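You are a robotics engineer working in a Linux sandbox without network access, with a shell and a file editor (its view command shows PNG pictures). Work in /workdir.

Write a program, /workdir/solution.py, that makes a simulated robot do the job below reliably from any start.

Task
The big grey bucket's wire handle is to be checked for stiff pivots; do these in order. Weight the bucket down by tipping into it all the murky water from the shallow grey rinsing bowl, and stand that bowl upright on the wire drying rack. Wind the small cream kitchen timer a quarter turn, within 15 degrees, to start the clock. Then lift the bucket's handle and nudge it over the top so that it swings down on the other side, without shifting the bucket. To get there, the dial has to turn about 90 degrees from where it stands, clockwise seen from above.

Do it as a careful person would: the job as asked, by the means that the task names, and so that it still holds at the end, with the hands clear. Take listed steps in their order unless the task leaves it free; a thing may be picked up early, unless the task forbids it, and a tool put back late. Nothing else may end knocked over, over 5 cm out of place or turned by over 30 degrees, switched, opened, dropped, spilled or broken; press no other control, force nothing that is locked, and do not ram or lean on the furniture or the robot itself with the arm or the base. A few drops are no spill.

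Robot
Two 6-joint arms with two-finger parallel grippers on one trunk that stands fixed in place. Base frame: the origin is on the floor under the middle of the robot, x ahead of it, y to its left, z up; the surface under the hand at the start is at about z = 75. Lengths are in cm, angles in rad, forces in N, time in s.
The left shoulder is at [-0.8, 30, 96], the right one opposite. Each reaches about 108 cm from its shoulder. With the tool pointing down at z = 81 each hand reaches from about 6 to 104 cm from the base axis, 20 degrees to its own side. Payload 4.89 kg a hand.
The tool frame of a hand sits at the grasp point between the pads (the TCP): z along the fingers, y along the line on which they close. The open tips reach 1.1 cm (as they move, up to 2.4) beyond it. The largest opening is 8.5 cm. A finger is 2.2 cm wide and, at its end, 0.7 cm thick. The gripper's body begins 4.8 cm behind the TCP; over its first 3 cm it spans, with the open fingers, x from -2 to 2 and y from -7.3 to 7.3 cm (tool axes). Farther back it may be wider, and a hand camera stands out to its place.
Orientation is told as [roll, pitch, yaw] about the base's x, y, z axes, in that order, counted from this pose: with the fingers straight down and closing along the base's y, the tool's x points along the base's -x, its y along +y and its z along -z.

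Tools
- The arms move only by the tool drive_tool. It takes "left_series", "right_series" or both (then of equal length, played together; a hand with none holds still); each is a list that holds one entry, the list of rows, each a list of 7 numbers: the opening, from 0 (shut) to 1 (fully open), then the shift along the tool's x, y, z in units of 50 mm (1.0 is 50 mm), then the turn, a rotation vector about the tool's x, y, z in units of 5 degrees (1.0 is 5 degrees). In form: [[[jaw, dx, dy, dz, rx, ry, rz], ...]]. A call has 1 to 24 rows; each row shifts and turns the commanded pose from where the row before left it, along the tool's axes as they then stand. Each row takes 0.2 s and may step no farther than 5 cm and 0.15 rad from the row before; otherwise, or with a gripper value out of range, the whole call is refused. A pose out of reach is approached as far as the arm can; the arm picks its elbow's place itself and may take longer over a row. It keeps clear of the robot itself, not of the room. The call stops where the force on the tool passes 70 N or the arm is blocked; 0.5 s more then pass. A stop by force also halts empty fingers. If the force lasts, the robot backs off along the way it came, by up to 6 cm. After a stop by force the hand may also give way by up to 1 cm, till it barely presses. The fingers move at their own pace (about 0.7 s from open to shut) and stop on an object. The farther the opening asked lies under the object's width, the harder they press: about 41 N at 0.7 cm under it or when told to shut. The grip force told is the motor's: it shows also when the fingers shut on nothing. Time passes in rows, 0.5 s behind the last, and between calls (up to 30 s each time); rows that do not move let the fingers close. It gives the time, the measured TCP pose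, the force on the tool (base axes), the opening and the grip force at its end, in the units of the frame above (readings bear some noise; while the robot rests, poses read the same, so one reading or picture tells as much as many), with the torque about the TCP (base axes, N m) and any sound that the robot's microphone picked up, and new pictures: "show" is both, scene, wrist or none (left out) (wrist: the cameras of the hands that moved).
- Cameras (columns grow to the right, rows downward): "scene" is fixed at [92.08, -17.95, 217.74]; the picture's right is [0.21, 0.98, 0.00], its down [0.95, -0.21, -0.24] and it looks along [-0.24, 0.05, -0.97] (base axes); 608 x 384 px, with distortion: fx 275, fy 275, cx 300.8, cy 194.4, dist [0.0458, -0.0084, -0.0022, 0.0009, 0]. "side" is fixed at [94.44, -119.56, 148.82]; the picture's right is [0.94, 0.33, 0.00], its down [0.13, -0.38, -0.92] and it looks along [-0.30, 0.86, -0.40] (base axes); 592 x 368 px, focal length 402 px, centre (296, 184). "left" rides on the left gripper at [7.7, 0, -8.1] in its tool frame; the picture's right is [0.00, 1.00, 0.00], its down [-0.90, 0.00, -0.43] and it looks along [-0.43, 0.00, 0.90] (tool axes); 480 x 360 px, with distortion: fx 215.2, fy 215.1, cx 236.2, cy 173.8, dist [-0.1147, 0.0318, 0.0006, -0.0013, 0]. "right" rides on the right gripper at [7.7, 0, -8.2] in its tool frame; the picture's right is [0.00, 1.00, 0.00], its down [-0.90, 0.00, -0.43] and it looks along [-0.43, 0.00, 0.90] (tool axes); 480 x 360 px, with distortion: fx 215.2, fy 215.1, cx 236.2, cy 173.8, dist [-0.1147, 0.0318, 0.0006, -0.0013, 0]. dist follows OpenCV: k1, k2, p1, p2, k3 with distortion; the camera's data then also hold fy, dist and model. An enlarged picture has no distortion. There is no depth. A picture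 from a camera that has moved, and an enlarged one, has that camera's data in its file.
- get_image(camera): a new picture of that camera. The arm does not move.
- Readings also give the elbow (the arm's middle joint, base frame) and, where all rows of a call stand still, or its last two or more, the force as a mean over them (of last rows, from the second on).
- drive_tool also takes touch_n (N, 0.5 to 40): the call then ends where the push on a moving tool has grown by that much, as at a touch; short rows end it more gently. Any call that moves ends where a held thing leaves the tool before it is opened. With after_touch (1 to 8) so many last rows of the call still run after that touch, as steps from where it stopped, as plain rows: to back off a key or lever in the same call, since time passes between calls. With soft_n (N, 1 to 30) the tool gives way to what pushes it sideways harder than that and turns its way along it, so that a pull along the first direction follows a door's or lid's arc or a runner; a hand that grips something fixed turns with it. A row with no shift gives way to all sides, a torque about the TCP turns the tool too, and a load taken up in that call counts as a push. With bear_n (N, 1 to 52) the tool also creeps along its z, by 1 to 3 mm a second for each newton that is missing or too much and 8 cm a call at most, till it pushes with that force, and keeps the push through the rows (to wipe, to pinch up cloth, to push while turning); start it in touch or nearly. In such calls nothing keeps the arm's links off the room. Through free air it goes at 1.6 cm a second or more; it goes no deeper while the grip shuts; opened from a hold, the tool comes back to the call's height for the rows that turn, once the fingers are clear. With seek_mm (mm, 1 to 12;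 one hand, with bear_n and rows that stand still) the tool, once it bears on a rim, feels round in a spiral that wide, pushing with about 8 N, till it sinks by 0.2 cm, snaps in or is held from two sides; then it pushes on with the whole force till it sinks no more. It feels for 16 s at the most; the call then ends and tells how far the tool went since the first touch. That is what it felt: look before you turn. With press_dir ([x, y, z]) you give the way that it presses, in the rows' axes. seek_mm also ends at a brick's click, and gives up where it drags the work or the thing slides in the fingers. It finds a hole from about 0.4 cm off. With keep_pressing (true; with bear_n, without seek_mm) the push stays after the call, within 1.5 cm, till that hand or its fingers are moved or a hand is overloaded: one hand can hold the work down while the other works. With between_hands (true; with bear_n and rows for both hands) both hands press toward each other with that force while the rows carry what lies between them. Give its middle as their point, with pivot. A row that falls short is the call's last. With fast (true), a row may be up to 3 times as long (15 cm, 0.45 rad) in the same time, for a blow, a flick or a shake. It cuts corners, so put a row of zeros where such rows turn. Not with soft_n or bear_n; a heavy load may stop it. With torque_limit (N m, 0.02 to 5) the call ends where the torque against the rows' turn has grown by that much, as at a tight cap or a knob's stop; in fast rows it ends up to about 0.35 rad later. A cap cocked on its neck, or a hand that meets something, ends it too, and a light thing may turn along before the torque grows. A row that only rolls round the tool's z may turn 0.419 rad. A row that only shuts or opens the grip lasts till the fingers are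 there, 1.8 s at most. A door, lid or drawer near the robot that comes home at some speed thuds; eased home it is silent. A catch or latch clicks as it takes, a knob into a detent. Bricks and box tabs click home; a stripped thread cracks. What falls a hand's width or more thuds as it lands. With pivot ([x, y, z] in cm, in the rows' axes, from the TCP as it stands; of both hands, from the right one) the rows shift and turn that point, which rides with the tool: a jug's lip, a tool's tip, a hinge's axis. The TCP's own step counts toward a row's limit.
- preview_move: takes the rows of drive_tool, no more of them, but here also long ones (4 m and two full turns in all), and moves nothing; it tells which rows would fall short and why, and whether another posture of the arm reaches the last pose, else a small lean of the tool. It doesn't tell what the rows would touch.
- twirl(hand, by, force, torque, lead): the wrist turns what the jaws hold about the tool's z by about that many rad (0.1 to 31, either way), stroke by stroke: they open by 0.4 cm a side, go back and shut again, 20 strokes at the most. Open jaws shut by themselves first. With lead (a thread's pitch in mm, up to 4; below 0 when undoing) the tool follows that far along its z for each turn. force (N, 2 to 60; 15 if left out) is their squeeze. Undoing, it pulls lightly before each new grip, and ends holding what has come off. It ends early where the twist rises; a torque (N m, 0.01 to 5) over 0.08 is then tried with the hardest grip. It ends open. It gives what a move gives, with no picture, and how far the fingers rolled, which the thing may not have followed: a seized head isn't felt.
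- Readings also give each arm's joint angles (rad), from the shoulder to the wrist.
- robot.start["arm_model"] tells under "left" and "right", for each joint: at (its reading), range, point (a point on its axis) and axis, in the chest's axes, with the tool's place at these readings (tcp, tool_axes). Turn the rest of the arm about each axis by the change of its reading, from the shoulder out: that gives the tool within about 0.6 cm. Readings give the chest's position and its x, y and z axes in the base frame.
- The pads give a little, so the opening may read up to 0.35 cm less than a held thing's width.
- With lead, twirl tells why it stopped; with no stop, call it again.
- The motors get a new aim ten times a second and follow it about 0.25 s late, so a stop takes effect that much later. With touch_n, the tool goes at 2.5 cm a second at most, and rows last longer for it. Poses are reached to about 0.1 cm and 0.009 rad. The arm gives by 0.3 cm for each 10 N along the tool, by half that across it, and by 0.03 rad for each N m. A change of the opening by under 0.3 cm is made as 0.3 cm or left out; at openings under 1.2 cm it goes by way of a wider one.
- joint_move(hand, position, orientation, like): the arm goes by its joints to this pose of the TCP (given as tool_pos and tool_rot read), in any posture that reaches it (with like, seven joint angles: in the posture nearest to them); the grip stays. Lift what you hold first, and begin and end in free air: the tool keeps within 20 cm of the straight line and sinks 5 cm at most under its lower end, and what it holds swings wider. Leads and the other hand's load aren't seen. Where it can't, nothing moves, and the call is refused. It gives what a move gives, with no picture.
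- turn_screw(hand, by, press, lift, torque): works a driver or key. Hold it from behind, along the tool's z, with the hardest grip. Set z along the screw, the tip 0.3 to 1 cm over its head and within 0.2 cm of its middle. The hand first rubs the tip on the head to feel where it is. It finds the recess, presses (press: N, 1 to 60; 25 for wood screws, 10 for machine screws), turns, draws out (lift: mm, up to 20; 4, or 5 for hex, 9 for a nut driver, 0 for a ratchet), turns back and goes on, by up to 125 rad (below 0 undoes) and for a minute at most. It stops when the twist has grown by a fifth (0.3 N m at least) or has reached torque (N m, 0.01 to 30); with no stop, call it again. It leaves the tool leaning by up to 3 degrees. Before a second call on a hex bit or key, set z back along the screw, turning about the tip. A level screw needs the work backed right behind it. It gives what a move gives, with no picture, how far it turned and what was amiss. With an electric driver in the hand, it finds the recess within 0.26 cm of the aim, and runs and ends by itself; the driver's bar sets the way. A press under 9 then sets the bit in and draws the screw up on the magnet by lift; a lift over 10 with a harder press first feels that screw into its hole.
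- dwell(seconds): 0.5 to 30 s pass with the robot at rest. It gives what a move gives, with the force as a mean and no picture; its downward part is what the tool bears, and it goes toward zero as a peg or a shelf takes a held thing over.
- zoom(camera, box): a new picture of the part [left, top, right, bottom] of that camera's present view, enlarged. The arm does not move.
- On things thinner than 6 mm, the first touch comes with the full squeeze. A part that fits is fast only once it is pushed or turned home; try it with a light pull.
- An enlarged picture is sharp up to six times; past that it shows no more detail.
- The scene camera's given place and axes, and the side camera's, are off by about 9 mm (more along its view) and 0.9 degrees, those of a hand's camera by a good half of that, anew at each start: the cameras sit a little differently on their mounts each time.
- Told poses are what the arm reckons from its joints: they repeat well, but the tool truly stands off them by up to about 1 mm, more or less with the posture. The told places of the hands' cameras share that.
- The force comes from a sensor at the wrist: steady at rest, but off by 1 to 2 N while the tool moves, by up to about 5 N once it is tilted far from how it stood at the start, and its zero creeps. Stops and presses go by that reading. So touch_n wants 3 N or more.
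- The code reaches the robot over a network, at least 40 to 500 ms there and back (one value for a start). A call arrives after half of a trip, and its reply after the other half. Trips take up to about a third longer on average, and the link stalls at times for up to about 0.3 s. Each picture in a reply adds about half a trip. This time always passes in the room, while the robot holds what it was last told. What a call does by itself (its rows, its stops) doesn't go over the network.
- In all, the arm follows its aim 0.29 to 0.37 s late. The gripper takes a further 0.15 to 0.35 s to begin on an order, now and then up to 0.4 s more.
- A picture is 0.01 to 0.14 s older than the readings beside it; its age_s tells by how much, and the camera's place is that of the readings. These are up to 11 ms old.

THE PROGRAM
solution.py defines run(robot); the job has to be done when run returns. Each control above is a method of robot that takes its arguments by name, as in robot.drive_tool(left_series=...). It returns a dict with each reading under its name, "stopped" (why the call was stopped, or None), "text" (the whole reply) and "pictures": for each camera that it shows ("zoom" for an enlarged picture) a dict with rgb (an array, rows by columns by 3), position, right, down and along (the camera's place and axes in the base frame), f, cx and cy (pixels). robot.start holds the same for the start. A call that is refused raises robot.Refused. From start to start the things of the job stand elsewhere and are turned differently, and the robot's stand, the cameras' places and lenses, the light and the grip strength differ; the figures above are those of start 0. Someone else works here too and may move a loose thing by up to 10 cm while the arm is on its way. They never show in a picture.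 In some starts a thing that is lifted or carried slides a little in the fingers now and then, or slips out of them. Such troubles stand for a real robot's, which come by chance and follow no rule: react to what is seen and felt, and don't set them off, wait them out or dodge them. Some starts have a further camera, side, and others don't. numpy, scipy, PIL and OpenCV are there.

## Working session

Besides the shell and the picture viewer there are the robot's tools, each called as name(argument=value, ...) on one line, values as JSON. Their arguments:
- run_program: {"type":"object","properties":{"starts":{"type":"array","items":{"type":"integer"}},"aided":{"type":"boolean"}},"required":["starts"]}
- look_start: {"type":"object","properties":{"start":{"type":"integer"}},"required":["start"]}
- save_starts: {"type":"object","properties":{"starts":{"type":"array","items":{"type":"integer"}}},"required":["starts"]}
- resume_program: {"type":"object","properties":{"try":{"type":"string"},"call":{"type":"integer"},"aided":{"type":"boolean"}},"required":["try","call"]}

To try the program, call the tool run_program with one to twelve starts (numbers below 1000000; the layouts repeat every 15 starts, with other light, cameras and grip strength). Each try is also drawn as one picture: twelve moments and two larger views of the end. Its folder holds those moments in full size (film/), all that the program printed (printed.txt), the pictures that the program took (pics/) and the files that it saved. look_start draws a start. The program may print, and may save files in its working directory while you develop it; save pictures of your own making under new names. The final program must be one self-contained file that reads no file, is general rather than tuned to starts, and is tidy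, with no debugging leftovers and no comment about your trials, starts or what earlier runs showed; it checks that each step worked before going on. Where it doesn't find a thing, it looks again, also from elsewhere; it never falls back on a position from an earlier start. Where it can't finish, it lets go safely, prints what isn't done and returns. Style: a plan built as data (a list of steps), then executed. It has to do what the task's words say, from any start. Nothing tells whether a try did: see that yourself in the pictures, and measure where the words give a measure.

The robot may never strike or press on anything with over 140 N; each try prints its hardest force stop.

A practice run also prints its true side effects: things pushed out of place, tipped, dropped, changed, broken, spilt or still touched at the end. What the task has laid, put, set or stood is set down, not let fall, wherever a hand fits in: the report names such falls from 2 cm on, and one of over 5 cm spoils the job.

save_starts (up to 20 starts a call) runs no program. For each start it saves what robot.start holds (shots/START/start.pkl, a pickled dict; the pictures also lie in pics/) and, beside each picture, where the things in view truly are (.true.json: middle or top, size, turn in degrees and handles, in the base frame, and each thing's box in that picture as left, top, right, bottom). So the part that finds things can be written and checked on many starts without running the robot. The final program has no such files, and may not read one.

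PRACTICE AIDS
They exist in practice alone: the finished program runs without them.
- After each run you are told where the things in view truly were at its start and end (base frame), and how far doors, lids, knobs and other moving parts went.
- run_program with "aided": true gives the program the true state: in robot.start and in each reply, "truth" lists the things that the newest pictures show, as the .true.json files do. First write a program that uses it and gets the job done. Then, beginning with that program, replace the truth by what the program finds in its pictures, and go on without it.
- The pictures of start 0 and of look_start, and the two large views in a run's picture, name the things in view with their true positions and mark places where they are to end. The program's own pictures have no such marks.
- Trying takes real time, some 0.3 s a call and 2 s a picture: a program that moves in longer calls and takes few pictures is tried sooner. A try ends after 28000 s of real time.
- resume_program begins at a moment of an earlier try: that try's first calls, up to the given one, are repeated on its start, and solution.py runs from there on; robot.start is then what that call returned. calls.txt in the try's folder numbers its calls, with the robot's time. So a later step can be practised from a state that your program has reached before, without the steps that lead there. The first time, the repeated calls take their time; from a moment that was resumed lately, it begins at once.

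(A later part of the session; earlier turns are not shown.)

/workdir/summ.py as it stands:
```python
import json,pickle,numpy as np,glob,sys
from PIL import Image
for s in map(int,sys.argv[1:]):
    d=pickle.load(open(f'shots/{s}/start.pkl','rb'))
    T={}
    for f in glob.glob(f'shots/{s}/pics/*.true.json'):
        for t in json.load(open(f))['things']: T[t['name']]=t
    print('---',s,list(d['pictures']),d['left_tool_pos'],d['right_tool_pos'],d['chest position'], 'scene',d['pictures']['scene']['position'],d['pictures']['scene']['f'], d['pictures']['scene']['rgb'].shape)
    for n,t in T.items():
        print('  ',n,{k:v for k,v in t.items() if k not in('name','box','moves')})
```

run_program(starts=[53,40,41,43,44], aided=true)

```text
start 53: the program ran to its end; ended at 278 s after 186 calls; force stops 0; side effects: none; picture: runs/015_start53/film.png
truly, at the start (base frame, cm): grey rinsing bowl middle [99.7, -22.0, 78.2], turned -50.0 degrees; slop bucket middle [45.0, 6.3, 88.2], turned -88.0 degrees; wire drying rack top [38.0, -23.0, 77.2], turned -90.0 degrees; dial middle [40.5, -44.9, 79.8], turned to 0.0 degrees (shut 0.0, open 355.0); slop bucket handle middle [31.7, 5.7, 98.8], turned to 93.0 degrees (shut 93.0, open -93.0)
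truly, at the end (base frame, cm): grey rinsing bowl middle [37.8, -23.0, 80.4], turned 88.0 degrees; slop bucket middle [45.0, 6.3, 88.2], turned -87.0 degrees; wire drying rack top [38.0, -23.0, 77.2], turned -90.0 degrees; dial middle [40.8, -44.6, 79.8], turned to 84.6 degrees (shut 0.0, open 355.0); slop bucket handle middle [58.3, 6.9, 98.8], turned to -93.0 degrees (shut 93.0, open -93.0); leopard spotted pot middle [64.7, -33.7, 84.5], turned -90.0 degrees; kitchen timer middle [40.8, -44.6, 76.7], turned -2.0 degrees; wire drying rack middle [38.0, -23.0, 76.1], turned -90.0 degrees; lilac turntable middle [63.9, -35.4, 78.2], turned to -0.0 degrees (shut 0.0, open 360.0)
truly, parts that move: dial turns from 0 (shut) to 355 (open) degrees: 0 at the start, 0 to 95.8 on the way, 84.6 at the end; slop bucket handle turns from 93 (shut) to -93 (open) degrees: 93 at the start, -93 to 93 on the way, -93 at the end; lilac turntable turns from 0 (shut) to 360 (open) degrees: -0 at the start, -0 to -0 on the way, -0 at the end; kitchen scale tare button slides from 0 (shut) to 2 (open) mm: -0 at the start, -0 to -0 on the way, -0 at the end
bowl tipped to 105 degrees, about 340 ml poured
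dial turned by 95 degrees
swing the bucket's handle over: the bucket's handle not found
all done

start 40: the program ran to its end; ended at 247 s after 146 calls; force stops 0; side effects: none; picture: runs/015_start40/film.png
truly, at the start (base frame, cm): grey rinsing bowl middle [99.7, -22.0, 78.2], turned -50.0 degrees; slop bucket middle [47.0, 10.0, 88.2], turned 0.0 degrees; wire drying rack top [38.0, -23.0, 77.2], turned -90.0 degrees; dial middle [36.6, -62.0, 79.8], turned to 0.0 degrees (shut 0.0, open 355.0); slop bucket handle middle [47.0, -3.3, 98.8], turned to 93.0 degrees (shut 93.0, open -93.0)
truly, at the end (base frame, cm): grey rinsing bowl middle [37.8, -23.0, 80.4], turned 88.0 degrees; slop bucket middle [47.0, 10.0, 88.2], turned 0.0 degrees; wire drying rack top [38.0, -23.0, 77.2], turned -90.0 degrees; dial middle [36.5, -62.1, 79.8], turned to 87.8 degrees (shut 0.0, open 355.0); slop bucket handle middle [47.0, 23.3, 98.8], turned to -93.0 degrees (shut 93.0, open -93.0); leopard spotted pot middle [64.7, -33.7, 84.5], turned -90.0 degrees; wire drying rack middle [38.0, -23.0, 76.1], turned -90.0 degrees; lilac turntable middle [63.9, -35.4, 78.2], turned to -0.0 degrees (shut 0.0, open 360.0)
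truly, parts that move: dial turns from 0 (shut) to 355 (open) degrees: 0 at the start, 0 to 95 on the way, 87.8 at the end; slop bucket handle turns from 93 (shut) to -93 (open) degrees: 93 at the start, -93 to 93 on the way, -93 at the end; lilac turntable turns from 0 (shut) to 360 (open) degrees: -0 at the start, -0 to -0 on the way, -0 at the end; kitchen scale tare button slides from 0 (shut) to 2 (open) mm: -0 at the start, -0 to -0 on the way, -0 at the end
bowl tipped to 106 degrees, about -280 ml poured
dial turned by 94 degrees
all done

start 41: the program ran to its end; ended at 227 s after 151 calls; force stops 0; side effects: none; picture: runs/015_start41/film.png
truly, at the start (base frame, cm): grey rinsing bowl middle [99.7, -22.0, 78.2], turned -50.0 degrees; slop bucket middle [47.0, 10.0, 88.2], turned 0.0 degrees; wire drying rack top [38.0, -23.0, 77.2], turned -90.0 degrees; dial middle [45.8, -66.7, 79.8], turned to 0.0 degrees (shut 0.0, open 355.0); slop bucket handle middle [47.0, -3.3, 98.8], turned to 93.0 degrees (shut 93.0, open -93.0)
truly, at the end (base frame, cm): grey rinsing bowl middle [37.9, -22.9, 80.4], turned 89.0 degrees; slop bucket middle [47.0, 10.0, 88.2], turned 0.0 degrees; wire drying rack top [38.0, -23.0, 77.2], turned -90.0 degrees; dial middle [46.0, -66.7, 79.8], turned to 90.1 degrees (shut 0.0, open 355.0); slop bucket handle middle [47.0, 23.3, 98.8], turned to -93.0 degrees (shut 93.0, open -93.0); leopard spotted pot middle [64.7, -33.7, 84.5], turned -90.0 degrees; wire drying rack middle [38.0, -23.0, 76.1], turned -90.0 degrees; lilac turntable middle [63.9, -35.4, 78.2], turned to -0.0 degrees (shut 0.0, open 360.0)
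truly, parts that move: dial turns from 0 (shut) to 355 (open) degrees: 0 at the start, 0 to 97.5 on the way, 90.1 at the end; slop bucket handle turns from 93 (shut) to -93 (open) degrees: 93 at the start, -93 to 93 on the way, -93 at the end; lilac turntable turns from 0 (shut) to 360 (open) degrees: -0 at the start, -0 to -0 on the way, -0 at the end; kitchen scale tare button slides from 0 (shut) to 2 (open) mm: -0 at the start, -0 to -0 on the way, -0 at the end
bowl tipped to 106 degrees, about 310 ml poured
dial turned by 97 degrees
all done

start 43: the program ran to its end; ended at 296 s after 173 calls; force stops 0; side effects: none; picture: runs/015_start43/film.png
truly, at the start (base frame, cm): grey rinsing bowl middle [99.7, -22.0, 78.2], turned -50.0 degrees; slop bucket middle [47.0, 10.0, 88.2], turned 0.0 degrees; wire drying rack top [38.0, -23.0, 77.2], turned -90.0 degrees; dial middle [33.2, -62.6, 79.8], turned to 0.0 degrees (shut 0.0, open 355.0); slop bucket handle middle [47.0, -3.3, 98.8], turned to 93.0 degrees (shut 93.0, open -93.0)
truly, at the end (base frame, cm): grey rinsing bowl middle [37.9, -23.2, 80.4], turned 91.0 degrees; slop bucket middle [47.0, 10.0, 88.2], turned 0.0 degrees; wire drying rack top [38.0, -23.0, 77.2], turned -90.0 degrees; dial middle [33.3, -62.6, 79.8], turned to 89.1 degrees (shut 0.0, open 355.0); slop bucket handle middle [47.0, 23.3, 98.8], turned to -93.0 degrees (shut 93.0, open -93.0); leopard spotted pot middle [64.7, -33.7, 84.5], turned -90.0 degrees; wire drying rack middle [38.0, -23.0, 76.1], turned -90.0 degrees; lilac turntable middle [63.9, -35.4, 78.2], turned to -0.0 degrees (shut 0.0, open 360.0)
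truly, parts that move: dial turns from 0 (shut) to 355 (open) degrees: 0 at the start, 0 to 97.2 on the way, 89.1 at the end; slop bucket handle turns from 93 (shut) to -93 (open) degrees: 93 at the start, -93 to 93 on the way, -93 at the end; lilac turntable turns from 0 (shut) to 360 (open) degrees: -0 at the start, -0 to -0 on the way, -0 at the end; kitchen scale tare button slides from 0 (shut) to 2 (open) mm: -0 at the start, -0 to -0 on the way, -0 at the end
bowl tipped to 108 degrees, about 400 ml poured
wind the timer a quarter turn: the timer is out of reach
dial turned by 96 degrees
all done

start 44: the program ran to its end; ended at 217 s after 144 calls; force stops 0; side effects: none; picture: runs/015_start44/film.png
truly, at the start (base frame, cm): grey rinsing bowl middle [104.7, -22.0, 78.2], turned -50.0 degrees; slop bucket middle [52.0, 10.0, 88.2], turned 0.0 degrees; wire drying rack top [43.0, -23.0, 77.2], turned -90.0 degrees; dial middle [40.8, -57.7, 79.8], turned to 0.0 degrees (shut 0.0, open 355.0); slop bucket handle middle [52.0, -3.3, 98.8], turned to 93.0 degrees (shut 93.0, open -93.0)
truly, at the end (base frame, cm): grey rinsing bowl middle [43.0, -23.1, 80.4], turned 88.0 degrees; slop bucket middle [52.0, 10.0, 88.2], turned 0.0 degrees; wire drying rack top [43.0, -23.0, 77.2], turned -90.0 degrees; dial middle [41.2, -57.6, 79.8], turned to 88.0 degrees (shut 0.0, open 355.0); slop bucket handle middle [52.0, 23.3, 98.8], turned to -93.0 degrees (shut 93.0, open -93.0); wire drying rack middle [43.0, -23.0, 76.1], turned -90.0 degrees; leopard spotted pot middle [69.7, -33.7, 84.5], turned -90.0 degrees; kitchen timer middle [41.2, -57.6, 76.7], turned 171.0 degrees
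truly, parts that move: dial turns from 0 (shut) to 355 (open) degrees: 0 at the start, 0 to 94.3 on the way, 88 at the end; slop bucket handle turns from 93 (shut) to -93 (open) degrees: 93 at the start, -93 to 93 on the way, -93 at the end; lilac turntable turns from 0 (shut) to 360 (open) degrees: -0 at the start, -0 to -0 on the way, -0 at the end; kitchen scale tare button slides from 0 (shut) to 2 (open) mm: -0 at the start, -0 to -0 on the way, -0 at the end
bowl tipped to 106 degrees, about 340 ml poured
dial turned by 94 degrees
all done
```

```bash
cd /workdir/dev; python summ.py 015; sed -n '/FAKE bowl/,/== stand/p' ../runs/015_start40/log.txt | cut -c1-190; echo; sed -n '/== swing/,$p' ../runs/015_start53/log.txt | cut -c1-170; echo;  sed -n '/FAKE timer/,/== swing/p' ../runs/015_start43/log.txt | cut -c1-170 | head -32
```

```text
015_start40 | sv2 0.61/0.62/0.70 | bowl4 q0.47 e1.0 | bkt2 q0.41 e0.4 | rack3 q0.64 e0.2 | tim2 q0.66 e0.1 | rb6 q0.49 e0.2 | push1 q0.55 e0.2 | watch q0.41 e2.9 sag13 | tick6 0.46 | dial 94.27  0.95 | hc 0.45/0.39 | prev6
015_start41 | sv2 0.71/0.72/0.84 | bowl4 q0.73 e0.2 | bkt2 q0.54 e0.3 | rack3 q0.76 e0.1 | tim2 q0.49 e0.3 | rb6 q0.54 e0.2 | push1 q0.75 e0.1 | watch q0.47 e0.5 sag5 | tick6 0.48 | dial 96.56  0.97 | hc 0.36/0.36 | prev10
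015_start43 | sv2 0.63/0.67/0.80 | bowl4 q0.72 e0.3 | bkt2 q0.51 e0.4 | rack3 q0.67 e0.2 | tim1 q0.81 e0.1 | rb8 q0.44 e0.2 | push1 q0.52 e0.4 | watch q0.45 e0.6 sag5 | tick8 0.16 | dial -0.37  0.77 | dial 95.8   0.93 | hc 0.41/0.40 | prev24
       168.3 PRINT wind the timer a quarter turn: the timer is out of reach
015_start44 | sv2 0.65/0.55/0.74 | bowl4 q0.75 e0.3 | bkt2 q0.48 e0.3 | rack3 q0.65 e0.3 | tim2 q0.65 e0.2 | rb6 q0.39 e0.4 | push1 q0.69 e0.2 | watch q0.42 e0.5 sag9 | tick6 0.49 | dial 93.82  0.87 | hc 0.33/0.36 | prev5
015_start53 | sv2 0.64/0.60/0.73 | bowl4 q0.65 e0.3 | bkt2 q0.42 e0.8 | rack3 q0.65 e0.2 | tim2 q0.27 e0.5 | rb6 q0.33 e0.3 | push1 q0.62 e0.9 | watch q0.47 e0.5 sag3 | tick6 0.51 | dial 95.39  0.96 | hc 0.00/-0.04/0.34/0.41 | prev14
       222.9 PRINT swing the bucket's handle over: the bucket's handle not found
  26.8 FAKE bowl 253.67620839262617 8.443569768291326 9.478366628159609
  26.8 FAKE bucket 33.09456884103489 9.029105345358921 -18.745468456206403
  26.8 FAKE rack 346.3388137557387 4.304711910181134 -10.825116333817446
  26.8 == take hold of the bowl
  41.5   refind find_again bowl [7] [0.14 0.12 0.47 0.18 0.2  0.19] err [ 0.51 -0.91  0.  ] yaw -19.4 tilt 0.0/0
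  45.4   refind find_again bowl [8] [0.36 0.32 0.56 0.55 0.19 0.12] err [-0.23  0.    0.  ] yaw 1.5 tilt 0.0/0
  48.0   refind find_again bowl [9] [0.47 0.52 0.52 0.5  0.12 0.17] err [-0.18 -0.03  0.  ] yaw 1.6 tilt 0.0/0
  56.4   watch 10 [0.28 0.29 0.29 0.15 0.32 0.53 0.36 0.32 0.17] err [-0.18 -0.04  0.03] yaw 1.9 tilt 2.4/1 sag 2.1
  56.4 == end True cpu 1.0 w 1.47
  56.4 == tip the water into the bucket
  60.4   watch 11 [0.33 0.35 0.42 0.31 0.27 0.31 0.38 0.5  0.34] err [-0.05  0.12  2.91] yaw 0.5 tilt 11.2/9 sag 13.2
  65.0   watch 12 [0.28 0.37 0.52 0.33 0.24 0.32 0.3  0.38 0.3 ] err [0.57 0.24 2.75] yaw 0.4 tilt 0.2/20 sag 13.2
  65.0   refind bring_over_bucket bucket [12, 13] [0.23 0.22 0.55 0.58 0.33 0.28] err [-0.14  0.14] yaw -1.3
  70.6   watch 14 [0.29 0.26 0.22 0.46 0.22 0.26 0.35 0.24 0.22] err [-0.38 -0.07  0.12] yaw 0.9 tilt 16.2/15 sag 4.3
  70.6   refind bring_over_bucket bucket [14, 15] [0.36 0.41 0.36 0.4  0.29 0.23] err [-0.3   0.25] yaw -1.1
  73.4   dwell [0.1, -2.6, 2.4]
  78.9   watch 16 [0.16 0.32 0.45 0.46 0.38 0.24 0.18 0.23 0.24] err [-1.02 -0.09  0.35] yaw 11.3 tilt 38.8/40 sag 4.2
  83.7   watch 17 [0.4  0.21 0.38 0.36 0.53 0.67 0.32 0.36 0.4 ] err [-0.37  0.05 -0.06] yaw 46.3 tilt 73.6/75 sag 2.9
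  88.3   watch 18 [0.29 0.32 0.29 0.46 0.47 0.43 0.3  0.25 0.35] err [-0.74 -0.33  0.12] yaw -46.2 tilt 106.1/107 sag 1.3
  90.9   dwell [-0.7, 2.3, -8.4]
  93.1   dwell [-0.9, 2.3, -8.6]
 100.1   dwell [0.1, -0.7, -0.4]
 100.1 PRINT bowl tipped to 106 degrees, about -280 ml poured
 100.1 == end True cpu 1.8 w 1.6
 100.1 == stand the bowl on the rack

 177.5 == swing the bucket's handle over
 187.6   spout err [0.01 0.18] yaw -1.0
 187.6   spout err [-0.    0.16] yaw -1.0
 187.6   spout err [-0.    0.16] yaw -1.0
 197.2   spout err [-0.02  0.17] yaw -1.0
 197.2   spout err [0.   0.18] yaw -1.0
 197.2   spout err [0.01 0.18] yaw -1.0
 201.7   fit see_handle [43] | bucket q0.25 err [0.01 0.18] yaw -1.0 seat [0.37 1.47 0.37] [-0.14 -0.69  0.67]
 204.8   fit see_handle [44] | bucket q0.33 err [0.01 0.18] yaw -1.0 seat [ 1.78  1.29 -0.81] [-0.13 -0.64  0.65]
 207.0   fit see_handle [45] | bucket q0.25 err [0.01 0.18] yaw -1.0 seat [ 0.94  1.64 -0.83] [-0.13 -0.63  0.64]
 209.8   fit see_handle [46] | bucket q0.23 err [0.01 0.18] yaw -1.0 seat [-0.38  1.7  -0.78] [-0.13 -0.65  0.66]
 209.8   see_handle -178 None contrast 0.00
 209.8   preview: right hand would fall short: row 4, 5 (row 4: joint 6 at its end (1 is at the shoulder); short by 9.7 cm and 0.628 rad; 
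 209.8   preview: right hand would fall short: row 4, 5 (row 4: joint 3 at its end (1 is at the shoulder); short by 5.2 cm and 0.401 rad; 
 209.8   preview: right hand would fall short: row 4, 5 (row 4: joint 6 at its end (1 is at the shoulder); short by 10.0 cm and 0.593 rad;
 218.0   fit see_handle [47] | bucket q0.53 err [0.01 0.18] yaw -1.0 seat [ 0.29 -0.07 -0.4 ] [-0.11 -0.68  0.69]
 220.2   fit see_handle [48] | bucket q0.57 err [0.01 0.18] yaw -1.0 seat [ 0.32 -0.09 -0.26] [-0.11 -0.72  0.7 ]
 222.9   fit see_handle [49] | bucket q0.63 err [0.01 0.18] yaw -1.0 seat [ 0.24 -0.08 -0.32] [-0.1  -0.67  0.68]
 222.9   see_handle 2 None contrast -0.04
 222.9 PRINT swing the bucket's handle over: the bucket's handle not found
 222.9 == end False cpu 2.0 w 8.51
 222.9 == step back
 226.1 == end True cpu 0.0 w 8.51
 226.1 == swing the bucket's handle over
 226.1   preview: right hand would fall short: row 2, 3, 4, 5 (row 2: joint 6 at its end (1 is at the shoulder); short by 2.0 cm and 0.297
 237.6   spout err [0.02 0.21] yaw -1.0
 237.6   spout err [0.04 0.22] yaw -1.0
 237.6   spout err [0.01 0.22] yaw -1.0
 242.2   fit see_handle [52] | bucket q0.46 err [0.01 0.22] yaw -1.0 seat [0.4  1.74 0.42] [ 0.29 -0.69  0.63]
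 244.4   fit see_handle [53] | bucket q0.49 err [0.01 0.22] yaw -1.0 seat [ 0.43 -0.14 -0.5 ] [-0.04 -0.59  0.64]
 244.4   see_handle -178 -177.75000000000003 contrast 0.34
 249.5   refind push_over bucket [54] [0.62 0.58 0.57 0.57 0.3  0.29] err [0.63 0.64] yaw 1.3
 261.7   preview: right hand would fall short: row 4, 5 (row 4: joint 3 at its end (1 is at the shoulder); short by 9.1 cm and 1.047 rad; 
 261.7   preview: right hand would fall short: row 4, 5 (row 4: joint 3 at its end (1 is at the shoulder); short by 4.6 cm and 0.541 rad; 
 261.7   preview: right hand would fall short: row 4, 5 (row 4: joint 6 at its end (1 is at the shoulder); short by 4.9 cm and 0.559 rad; 
 270.0   fit see_handle [55] | bucket q0.59 err [0.01 0.22] yaw -1.0 seat [ 0.29 -0.08 -0.39] [-0.11 -0.69  0.69]
 270.0   see_handle 2 1.9999999999999716 contrast 0.41
 270.0 == end True cpu 1.3 w 8.51
 270.0 == take the hands clear
 270.0   preview: right hand would fall short: row 2, 3, 4, 5 (row 2: joint 6 at its end (1 is at the shoulder); short by 11.9 cm and 0.69
 277.5 == end True cpu 0.0 w 8.51
 277.5 PRINT all done

 168.3 FAKE timer 125.26488598302711 9.265550537578825 -7.381469455291496
 168.3 == wind the timer a quarter turn
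 168.3   preview: right hand would fall short: row 2, 3, 4, 5, 6, 7 (row 2: joint 6 at its end (1 is at the shoulder); short by 5.1 cm and
 168.3   preview: right hand would fall short: row 6, 7 (row 6: the arm would meet the robot's body; short by 1.5 cm and 0.0 rad; no clear
 168.3   preview: right hand would fall short: row 6, 7 (row 6: the arm would meet the robot's body; short by 1.5 cm and 0.0 rad; no clear
 168.3   preview: right hand would fall short: row 2, 3, 4, 6, 7 (row 2: joint 6 at its end (1 is at the shoulder); short by 6.1 cm and 1.
 168.3   preview: right hand would fall short: row 2, 3, 4, 5, 6, 7 (row 2: joint 6 at its end (1 is at the shoulder); short by 6.1 cm and
 168.3   preview: right hand would fall short: row 6, 7 (row 6: the arm would meet the robot's body; short by 1.5 cm and 0.0 rad; no clear
 168.3   preview: right hand would fall short: row 6, 7 (row 6: the arm would meet the robot's body; short by 1.5 cm and 0.0 rad; no clear
 168.3   preview: right hand would fall short: row 2, 3, 4, 6, 7 (row 2: joint 6 at its end (1 is at the shoulder); short by 6.1 cm and 1.
 168.3   preview: right hand would fall short: row 6, 7 (row 6: the arm would meet the robot's body; short by 1.5 cm and 0.0 rad; no clear
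 168.3   preview: right hand would fall short: row 2, 3, 6, 7 (row 2: joint 6 at its end (1 is at the shoulder); short by 6.1 cm and 2.025
 168.3   preview: right hand would fall short: row 2, 3, 4, 5, 6, 7 (row 2: joint 6 at its end (1 is at the shoulder); short by 6.1 cm and
 168.3   preview: right hand would fall short: row 6, 7 (row 6: the arm would meet the robot's body; short by 1.5 cm and 0.0 rad; no clear
 168.3   preview: right hand would fall short: row 2, 3, 4, 5, 6, 7 (row 2: joint 6 at its end (1 is at the shoulder); short by 6.1 cm and
 168.3   preview: right hand would fall short: row 6, 7 (row 6: the arm would meet the robot's body; short by 1.5 cm and 0.0 rad; no clear
 168.3   preview: right hand would fall short: row 6, 7 (row 6: the arm would meet the robot's body; short by 1.5 cm and 0.0 rad; no clear
 168.3   preview: right hand would fall short: row 2, 3, 4, 6, 7 (row 2: joint 6 at its end (1 is at the shoulder); short by 6.1 cm and 1.
 168.3 PRINT wind the timer a quarter turn: the timer is out of reach
 168.3 == end False cpu 0.0 w 8.52
 168.3 FAKE bucket 319.4238390349458 4.791331273213341 0.45437608374346183
 168.3 == step back
 178.7 == end True cpu 0.0 w 8.52
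 178.7 == wind the timer a quarter turn
 178.7   preview: right hand would fall short: row 2, 3, 4 (row 2: joint 6 at its end (1 is at the shoulder); short by 3.7 cm and 0.105 ra
 190.8   refind read_band timer [35] [0.15 0.1  0.55 0.52 0.19 0.14] err [ 0.04 -0.08] yaw 0.0
 190.8   fit read_band [36] | timer q0.60 err [-0.03 -0.05] yaw 0.0
 190.8   tick_strength 0.1604272583681557
 194.4   refind read_band timer [37] [0.13 0.1  0.61 0.61 0.27 0.21] err [ 0.01 -0.1 ] yaw 0.0
 194.4   fit read_band [38] | timer q0.83 err [-0.08 -0.09] yaw 0.0
 194.4   tick_strength 0.3565711118356705
 194.4   dial_turn [-0.37  0.77]
```

```bash
cd /workdir/dev; wc -l main.py; sed -n 1,420p main.py
```

```text
1115 main.py
"""Tip the rinsing bowl into the bucket, rack it, wind the timer, swing the bucket's handle over.

Lengths are in cm, angles in degrees. A pose is a pair (position, rotation matrix) in the base frame.
Things are found by laying their known outlines over the pictures of the hand cameras.
"""
from collections import Counter, namedtuple
from operator import itemgetter

import cv2
import numpy as np
from scipy.ndimage import gaussian_filter
from scipy.optimize import least_squares
from scipy.spatial.transform import Rotation

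X, Y, Z = np.eye(3)
DOWN = np.diag([-1.0, 1.0, -1.0])
TABLE = 75.0
CLEAR = TABLE + 35
REACH = (np.array([20.0, -95.0]), np.array([120.0, 50.0]))
FULL_OPENING = 8.5


class Trouble(Exception):
    """A step did not come out as it should."""


# ---------------------------------------------------------------- geometry

def unit(v):
    v = np.asarray(v, float)
    return v / np.maximum(np.linalg.norm(v, axis=-1, keepdims=True), 1e-9)


def turn(axis, degrees):
    return Rotation.from_rotvec(unit(axis) * np.radians(degrees)).as_matrix()


def rotvec(R):
    return Rotation.from_matrix(R).as_rotvec()


def heading(degrees):
    a = np.radians(degrees)
    return np.stack([np.cos(a), np.sin(a), 0 * a], -1)


def bearing(v):
    return np.degrees(np.arctan2(v[1], v[0]))


def wrap(degrees):
    return (degrees + 180) % 360 - 180


def frame(z, y):
    z = unit(z)
    y = unit(y - z * (y @ z))
    return np.column_stack([np.cross(y, z), y, z])


def standing(x, y, z, yaw=0.0):
    return np.array([x, y, z], float), turn(Z, yaw)


def yaw_of(pose):
    return bearing(pose[1][:, 0])


def tilt_of(pose):
    return np.degrees(np.arccos(np.clip(pose[1][2, 2], -1, 1)))


def place(pose, points):
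    return pose[0] + points @ pose[1].T


def compose(a, b):
    return place(a, b[0]), a[1] @ b[1]


def inverse(pose):
    return -pose[0] @ pose[1], pose[1].T


def shifted(pose, by):
    return pose[0] + by, pose[1]


def raised(pose, height):
    return shifted(pose, max(0, height - pose[0][2]) * Z)


def backed(pose, by):
    return shifted(pose, -by * pose[1][:, 2])


def apart(a, b):
    return np.linalg.norm(a[0] - b[0])


def angle_between(a, b):
    """The turn from one pose to the other, in rad."""
    return np.linalg.norm(rotvec(a[1].T @ b[1]))


def between(a, b, shares, long_way=False):
    """Poses along the straight way from a to b, turning about the vertical the short or the long way round."""
    x, y, z, w = Rotation.from_matrix(b[1] @ a[1].T).as_quat()
    spin = wrap(2 * np.degrees(np.arctan2(z, w)))
    spin -= long_way * np.copysign(360, spin)
    lean = rotvec(turn(Z, -spin) @ b[1] @ a[1].T)
    return [(a[0] + s * (b[0] - a[0]), turn(Z, s * spin) @ Rotation.from_rotvec(s * lean).as_matrix() @ a[1])
            for s in shares]


def eased(count):
    s = np.arange(1, count + 1) / count
    return s * s * (3 - 2 * s)


def oval_edge(a, b, direction):
    """The point of an ellipse that lies farthest along a level direction."""
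    return direction * [a * a, b * b, 0] / np.hypot(a * direction[0], b * direction[1])


# ---------------------------------------------------------------- the things

# A curve shows as an edge or as a thin line, where the cosine between its outward
# normal and the way to the camera lies within `facing`.
Curve = namedtuple('Curve', 'points tangents line facing', defaults=(False, (-1, 1)))
# `yaws` are the turns worth trying; `extra` curves help to tell a thing but not to measure it.
Shape = namedtuple('Shape', 'name yaws curves extra', defaults=((),))


def ring(a, b, z, count=72, **kind):
    points = heading(np.arange(count) * 360 / count) * np.stack(np.broadcast_arrays(a, b, 0), -1) + z * Z
    return Curve(points, unit(np.roll(points, -1, 0) - np.roll(points, 1, 0)), **kind)


def wires(xs, ys, half_x, half_y, z):
    """Straight wires along y at each of xs and along x at each of ys."""
    lengthwise = [(x, y, z) for x in xs for y in np.arange(-half_y, half_y + 0.1)]
    crosswise = [(x, y, z) for y in ys for x in np.arange(-half_x, half_x + 0.1)]
    return Curve(np.array(lengthwise + crosswise), np.array([Y] * len(lengthwise) + [X] * len(crosswise)), True)


BOWL_HALF, BOWL_HEIGHT = (8.5, 10.8), 6.4
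BOWL_HULL = [(9.0, 11.3, 6.4), (7.0, 9.3, 4.4), (6.5, 8.8, 2.4), (6.0, 8.2, 0.0)]
BOWL = Shape('the bowl', range(0, 180, 10), [ring(8.57, 10.8, 6.15)], [ring(6.7, 8.9, 6.1)])

RACK_HEIGHT = 2.2
RACK = Shape('the rack', range(0, 180, 6), [wires((-8.5, 8.5), (-11.95, 11.95), 7, 10, 2.0)],
             [wires((-2.8, 2.8), np.arange(-10.5, 11, 1.4), 7, 10, 2.0)])

# The bucket's spout points along its -x, and the handle's pivots lie on its y.
BUCKET_HEIGHT, BUCKET_RADIUS = 26.5, 13.55
HANDLE_PIVOT, HANDLE_RADIUS, HANDLE_REST = 24.5, 14.6, 93
GRIP_RADIUS, GRIP_HALF = 0.95, 4.45
SPOUT = 1.1 * np.exp(-(np.arange(-180, 180, 2) / 17) ** 2)
RIM = BUCKET_RADIUS + SPOUT[::2]
BUCKET = Shape('the bucket', range(0, 360, 15), [ring(RIM, RIM, BUCKET_HEIGHT, len(RIM))])

TIMER_RADIUS, TIMER_SEAM, TIMER_HEIGHT = 3.1, 3.47, 6.2
TIMER = Shape('the timer', [0], [ring(3.0, 3.0, 0.1, 48, facing=(0.1, 1)),
                                 ring(TIMER_RADIUS, TIMER_RADIUS, TIMER_SEAM, 48, line=True, facing=(0.2, 1)),
                                 ring(3.02, 3.02, 5.5, 48, facing=(-1, 0.05))])


# ---------------------------------------------------------------- seeing

CAMERA_PLACE, CAMERA_AIM = np.array([7.7, 0, -8.15]), unit([-0.43, 0, 0.9])
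UPRIGHT = np.array([5, 5, 0, 0, 0, 0.5])
ON_RACK = np.array([5, 5, 1, 0.05, 0.05, 0.5])
IN_HAND = np.array([0.1, 0.1, 0.1, 0.03, 0.03, 0.03])
FIXED = np.zeros(6)
WIDE, NARROW = (1.5, 1.0, 0.6, 0.4), (0.7, 0.5, 0.4)
SEAT = np.array([0.15, 0.15, 0.4, 0.004, 0.004, 0.004])


def nudged(pose, by, about=np.zeros(3)):
    """The pose after a shift and a turn (rad) in its own axes, about a point of its own."""
    R = Rotation.from_rotvec(by[3:]).as_matrix()
    return compose(pose, (by[:3] + about - R @ about, R))


class Shot:
    """A picture with its camera; `seat` corrects the camera's told pose, and `hand` may stand in its view."""

    def __init__(self, picture, seat=FIXED, hand=None):
        self.tones = np.log(picture['rgb'].astype(np.float32) + 15)
        u, _, vt = np.linalg.svd(np.column_stack([picture[k] for k in ('right', 'down', 'along')]))
        self.told = np.array(picture['position'], float), u @ vt
        self.focal = np.array([picture['f'], picture.get('fy', picture['f'])])
        self.centre = np.array([picture['cx'], picture['cy']])
        self.distortion = picture.get('dist', np.zeros(5))
        self.fingers = (hand.pose, hand.width) if hand else None
        self.load = None
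        self.reseat(seat)

    def reseat(self, seat):
        self.eye, self.axes = nudged(self.told, seat)

    def project(self, points):
        d = (points - self.eye) @ self.axes
        depth = np.maximum(d[..., 2], 0.3 * np.linalg.norm(d, axis=-1))
        x, y = d[..., 0] / depth, d[..., 1] / depth
        k1, k2, p1, p2, k3 = self.distortion
        r2 = x * x + y * y
        g = 1 + r2 * (k1 + r2 * (k2 + r2 * k3))
        bent = [x * g + 2 * p1 * x * y + p2 * (r2 + 2 * x * x), y * g + 2 * p2 * x * y + p1 * (r2 + 2 * y * y)]
        return np.stack(bent, -1) * self.focal + self.centre

    def sample(self, pixels):
        return cv2.remap(self.tones, pixels.astype(np.float32), None, cv2.INTER_LINEAR, borderMode=cv2.BORDER_REPLICATE)

    def crossing(self, points, pose, axis, level):
        """Where the rays to the points cross a plane of the pose's frame, coming from its upper side."""
        eye, rays = place(inverse(pose), self.eye), (points - self.eye) @ pose[1]
        return eye + rays * (level - eye[axis]) / np.minimum(rays[..., axis, None], -1e-6)

    def shows(self, points):
        pixels = self.project(points)
        clear = np.all((pixels > 3) & (pixels < np.array(self.tones.shape[1::-1]) - 4), -1)
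        clear &= (points - self.eye) @ self.axes[:, 2] > 1
        if self.fingers:
            tool, width = self.fingers
            tip = 2.9 - 1.3 * (width / FULL_OPENING) ** 2
            for face in (-1.3, 0, 1.5):
                at = self.crossing(points, tool, 0, face)
                y, z = np.abs(at[..., 1]) - width / 2, at[..., 2]
                outer = np.interp(z, [-7, -4, -2, 2.4], [9 - width / 2, 4.2, 2.0, 1.2])
                clear &= ~((z < tip) & (y < outer) & ((y > -0.5) | (z < -4.6)))
        if self.load:
            for a, b, z in BOWL_HULL:
                at = self.crossing(points, self.load, 2, z)
                clear &= np.hypot(at[..., 0] / a, at[..., 1] / b) > 1
        return clear


def edge_map(shots, plane):
    """Strength and doubled direction of the edges that the shots show in a level plane, and how well it is seen."""
    edges, seen = np.zeros(plane.shape[:2] + (2,)), np.zeros(plane.shape[:2])
    for shot in shots:
        flat = shot.sample(shot.project(plane))
        gx, gy = (cv2.Sobel(flat, cv2.CV_32F, *order, scale=1 / 8) for order in ((0, 1), (1, 0)))
        xx, yy, xy = (cv2.GaussianBlur(g.mean(-1), (0, 0), 0.8) for g in (gx * gx, gy * gy, gx * gy))
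        weight = shot.shows(plane) * np.clip(-2.5 * unit(plane - shot.eye)[..., 2] - 0.8, 0, 1)
        edges += np.dstack([xx - yy, 2 * xy]) * (weight / (xx + yy + 0.02 ** 2))[..., None]
        seen += weight
    return np.dstack([cv2.GaussianBlur(edges, (0, 0), 1.0), seen]).astype(np.float32)


def search(shape, shots, area, base, count, cell=0.3):
    """The likeliest upright poses of a shape with its middle in the area, best first."""
    curves = [*shape.curves, *shape.extra]
    pad = int(max(np.linalg.norm(c.points[:, :2], axis=1).max() for c in curves) / cell) + 3
    xs, ys = (np.arange(area[0][i] - pad * cell, area[1][i] + pad * cell, cell) for i in (0, 1))
    grid = np.stack(np.meshgrid(xs, ys, [base], indexing='ij'), -1)[:, :, 0]
    maps = {z: edge_map(shots, grid + z * Z) for z in {c.points[0, 2] for c in curves}}
    scores = []
    for yaw in shape.yaws:
        sums = np.zeros((3,) + grid.shape[:2], np.float32)
        for curve in curves:
            rows, cols, _ = np.round(curve.points @ turn(Z, yaw).T / cell).astype(int).T + pad
            tx, ty, _ = turn(Z, yaw) @ curve.tangents.T
            for i, values in enumerate((ty * ty - tx * tx, -2 * tx * ty, 1)):
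                kernel = np.zeros((2 * pad + 1,) * 2, np.float32)
                np.add.at(kernel, (rows, cols), values / (len(rows) * len(curves)))
                sums[i] += cv2.filter2D(maps[curve.points[0, 2]][..., i], -1, kernel)
        scores.append(((sums[0] + sums[1]) / (sums[2] + 0.35 * np.sqrt(len(shots))))[pad:-pad, pad:-pad])
    grid, best, best_yaw = grid[pad:-pad, pad:-pad], np.max(scores, 0), np.argmax(scores, 0)
    found = []
    for _ in range(count):
        at = np.unravel_index(best.argmax(), best.shape)
        found.append(standing(*grid[at], shape.yaws[best_yaw[at]]))
        best[np.linalg.norm(grid - grid[at], axis=-1) < 4] = -1
    return found


Trace = namedtuple('Trace', 'shot points pixels across weight')


def trace(curve, pose, shot, reach):
    """Where a shot shows a curve, looked for about `reach` cm to both sides of where the pose puts it."""
    facing = np.sum(unit(place(inverse(pose), shot.eye) - curve.points) * np.cross(curve.tangents, Z), -1)
    keep = shot.shows(place(pose, curve.points)) & (facing >= curve.facing[0]) & (facing <= curve.facing[1])
    if keep.sum() < 4:
        return None
    points = curve.points[keep]
    pixels = shot.project(place(pose, points))
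    along = unit(shot.project(place(pose, points + 0.1 * curve.tangents[keep])) - pixels)
    across = along[:, ::-1] * [1, -1]
    scale = shot.focal[0] / np.linalg.norm(place(pose, points) - shot.eye, axis=1)
    step = max(0.5, np.median(scale) / 40)
    span = np.maximum(reach * scale, 3 * step)
    half = int(span.max() / step) + 3
    offsets = np.arange(-half, half + 1) * step
    section = pixels[:, None] + offsets[:, None] * across[:, None]
    profile = np.mean([shot.sample(section + s * step * along[:, None]) for s in (-4, -2, 0, 2, 4)], 0)
    if curve.line:
        change = profile - (np.roll(profile, 3, 1) + np.roll(profile, -3, 1)) / 2
    else:
        change = np.roll(profile, 1, 1) - np.roll(profile, -1, 1)
    strength = np.linalg.norm(change, axis=-1)
    strength[:, :3] = strength[:, -3:] = 0
    at = np.clip((strength * np.exp(-(offsets / span[:, None]) ** 2)).argmax(1), 1, 2 * half - 1)
    before, peak, after = (strength[np.arange(len(at)), at + i] for i in (-1, 0, 1))
    shift = offsets[at] + step * np.clip((after - before) / np.maximum(4 * peak - 2 * before - 2 * after, 1e-6), -1, 1)
    weight = np.clip(peak / 0.08, 0, 1) * (peak >= np.maximum(before, after))
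    return Trace(shot, points, pixels + shift[:, None] * across, across / np.maximum(1, scale / 8)[:, None], weight)


Fit = namedtuple('Fit', 'poses quality seat')


def fit(things, shots, leeway=UPRIGHT, seat=None, about=np.zeros(3), reaches=WIDE):
    """Draw things [(shape, pose)] onto their outlines, each within the leeway; given a seat, correct that too.

    The quality of a thing is the share of its visible outline that the shots bear out.
    """
    scales = np.concatenate([leeway] * len(things) + [FIXED if seat is None else SEAT])
    free = scales > 0

    def unpack(x):
        changes = np.zeros(len(scales))
        changes[free] = x * scales[free]
        *moves, reseat = changes.reshape(-1, 6)
        if seat is not None:
            reseat = seat + reseat
            for shot in shots:
                shot.reseat(reseat)
        return [nudged(pose, move, about) for (_, pose), move in zip(things, moves)], reseat

    def misses(x):
        poses = unpack(x)[0]
        return np.concatenate([np.sum((t.shot.project(place(poses[i], t.points)) - t.pixels) * t.across, 1)
                               for i, t in traces])

    x = np.zeros(free.sum())
    for reach in reaches:
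        poses, new_seat = unpack(x)
        traces = [(i, t) for i, (shape, _) in enumerate(things) for curve in shape.curves for shot in shots
                  if (t := trace(curve, poses[i], shot, reach))]
        if not traces:
            return Fit(poses, [0] * len(things), new_seat)
        weights = np.concatenate([t.weight for _, t in traces])
        x = least_squares(lambda x: np.r_[misses(x) * weights, x], x, loss='cauchy', f_scale=1.5 * reach, max_nfev=12).x
    owners = np.concatenate([[i] * len(t.weight) for i, t in traces])
    hits = weights * (np.abs(misses(x)) < 0.8)
    poses, new_seat = unpack(x)
    return Fit(poses, [hits[owners == i].sum() / ((owners == i).sum() + 10) for i in range(len(things))], new_seat)


def settle(shape, pose, shots, leeway=UPRIGHT):
    """(quality, pose) of a thing that stands near a pose, be it very near or less so."""
    fits = [fit([(shape, pose)], shots, leeway, reaches=reaches) for reaches in (WIDE, NARROW)]
    return max(((f.quality[0], f.poses[0]) for f in fits), key=itemgetter(0))


def best_match(shape, shots, area, base=TABLE, count=3, leeway=UPRIGHT):
    """(quality, pose) of what is most like the shape in the area."""
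    found = [settle(shape, pose, shots, leeway) for pose in search(shape, shots, area, base, count)]
    return found[np.argmax([quality - 0.1 * rank for rank, (quality, _) in enumerate(found)])]


def around(pose, radius=13):
    return pose[0][:2] - radius, pose[0][:2] + radius


def refind(shape, pose, shots, least=0.35, leeway=UPRIGHT):
    """The pose of a thing that stood at `pose` and may since have been moved; None if the shots don't show it."""
    here, stayed = settle(shape, pose, shots, leeway)
    there, moved = best_match(shape, shots, around(pose), pose[0][2], 2, leeway)
    if there > max(least, here + 0.08):
        return moved
    return stayed if here > least else None


def facing_its_spout(bucket, shots):
    """The bucket's pose with the turn at which its rim, unrolled along the spout's bulge, is straightest."""
    outward, rim = heading(np.arange(0, 360, 2)), bucket[0] + BUCKET_HEIGHT * Z
    seen = [shot.shows(rim + 14 * outward) for shot in shots]

    def roughness(yaw):
        radii = BUCKET_RADIUS + np.roll(SPOUT, yaw // 2) + np.arange(-1.4, 0.3, 0.1)[:, None]
        strips = [np.diff(shot.sample(shot.project(rim + outward * radii[..., None])).mean(-1), axis=0) for shot in shots]
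        return sum((np.abs(strip - np.roll(strip, 5, 1)) * (ok & np.roll(ok, 5))).sum() for strip, ok in zip(strips, seen))

    return standing(*bucket[0], min(range(0, 360, 2), key=roughness))


def paleness(pose, shots):
    """How much brighter than the table around it a timer's top would be."""
    spots = np.array([heading(np.arange(0, 360, 30)) * r + z * Z for r, z in ((1.5, TIMER_HEIGHT), (6.5, 0))]) + pose[0]
    tones = [shot.sample(shot.project(spots)).mean(-1) for shot in shots if shot.shows(spots[0]).all()]
    return np.median([np.percentile(top, 20) - np.median(table) for top, table in tones] or [-1])


def timer_candidates(shots):
    """Poses of the small, round and pale things on the table, the likeliest timer first."""
    pale = [pose for pose in search(TIMER, shots, REACH, TABLE, 80) if paleness(pose, shots) > -0.08]
    found = [settle(TIMER, pose, shots) for pose in pale]
    return [pose for _, pose in sorted(found, key=lambda c: -c[0] - min(paleness(c[1], shots), 0.1))]


Band = namedtuple('Band', 'ticks numerals red weight')


def unroll(shot, timer):
    """The timer's side, degree by degree: the ink on the dial's scale, the red below it, and how well each is seen."""
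    outward = heading(np.arange(360.0))
    facing = outward @ unit((shot.eye - timer[0]) * [1, 1, 0])

    def strip(low, high):
        return timer[0] + TIMER_RADIUS * outward + (TIMER_SEAM + np.arange(low, high, 0.05)[:, None, None]) * Z

    def ink(low, high):
        grey = np.tile(shot.sample(shot.project(strip(low, high))).mean(-1), 3)
        return cv2.morphologyEx(grey, cv2.MORPH_BLACKHAT, np.ones((1, 15)))[:, 360:720]
```

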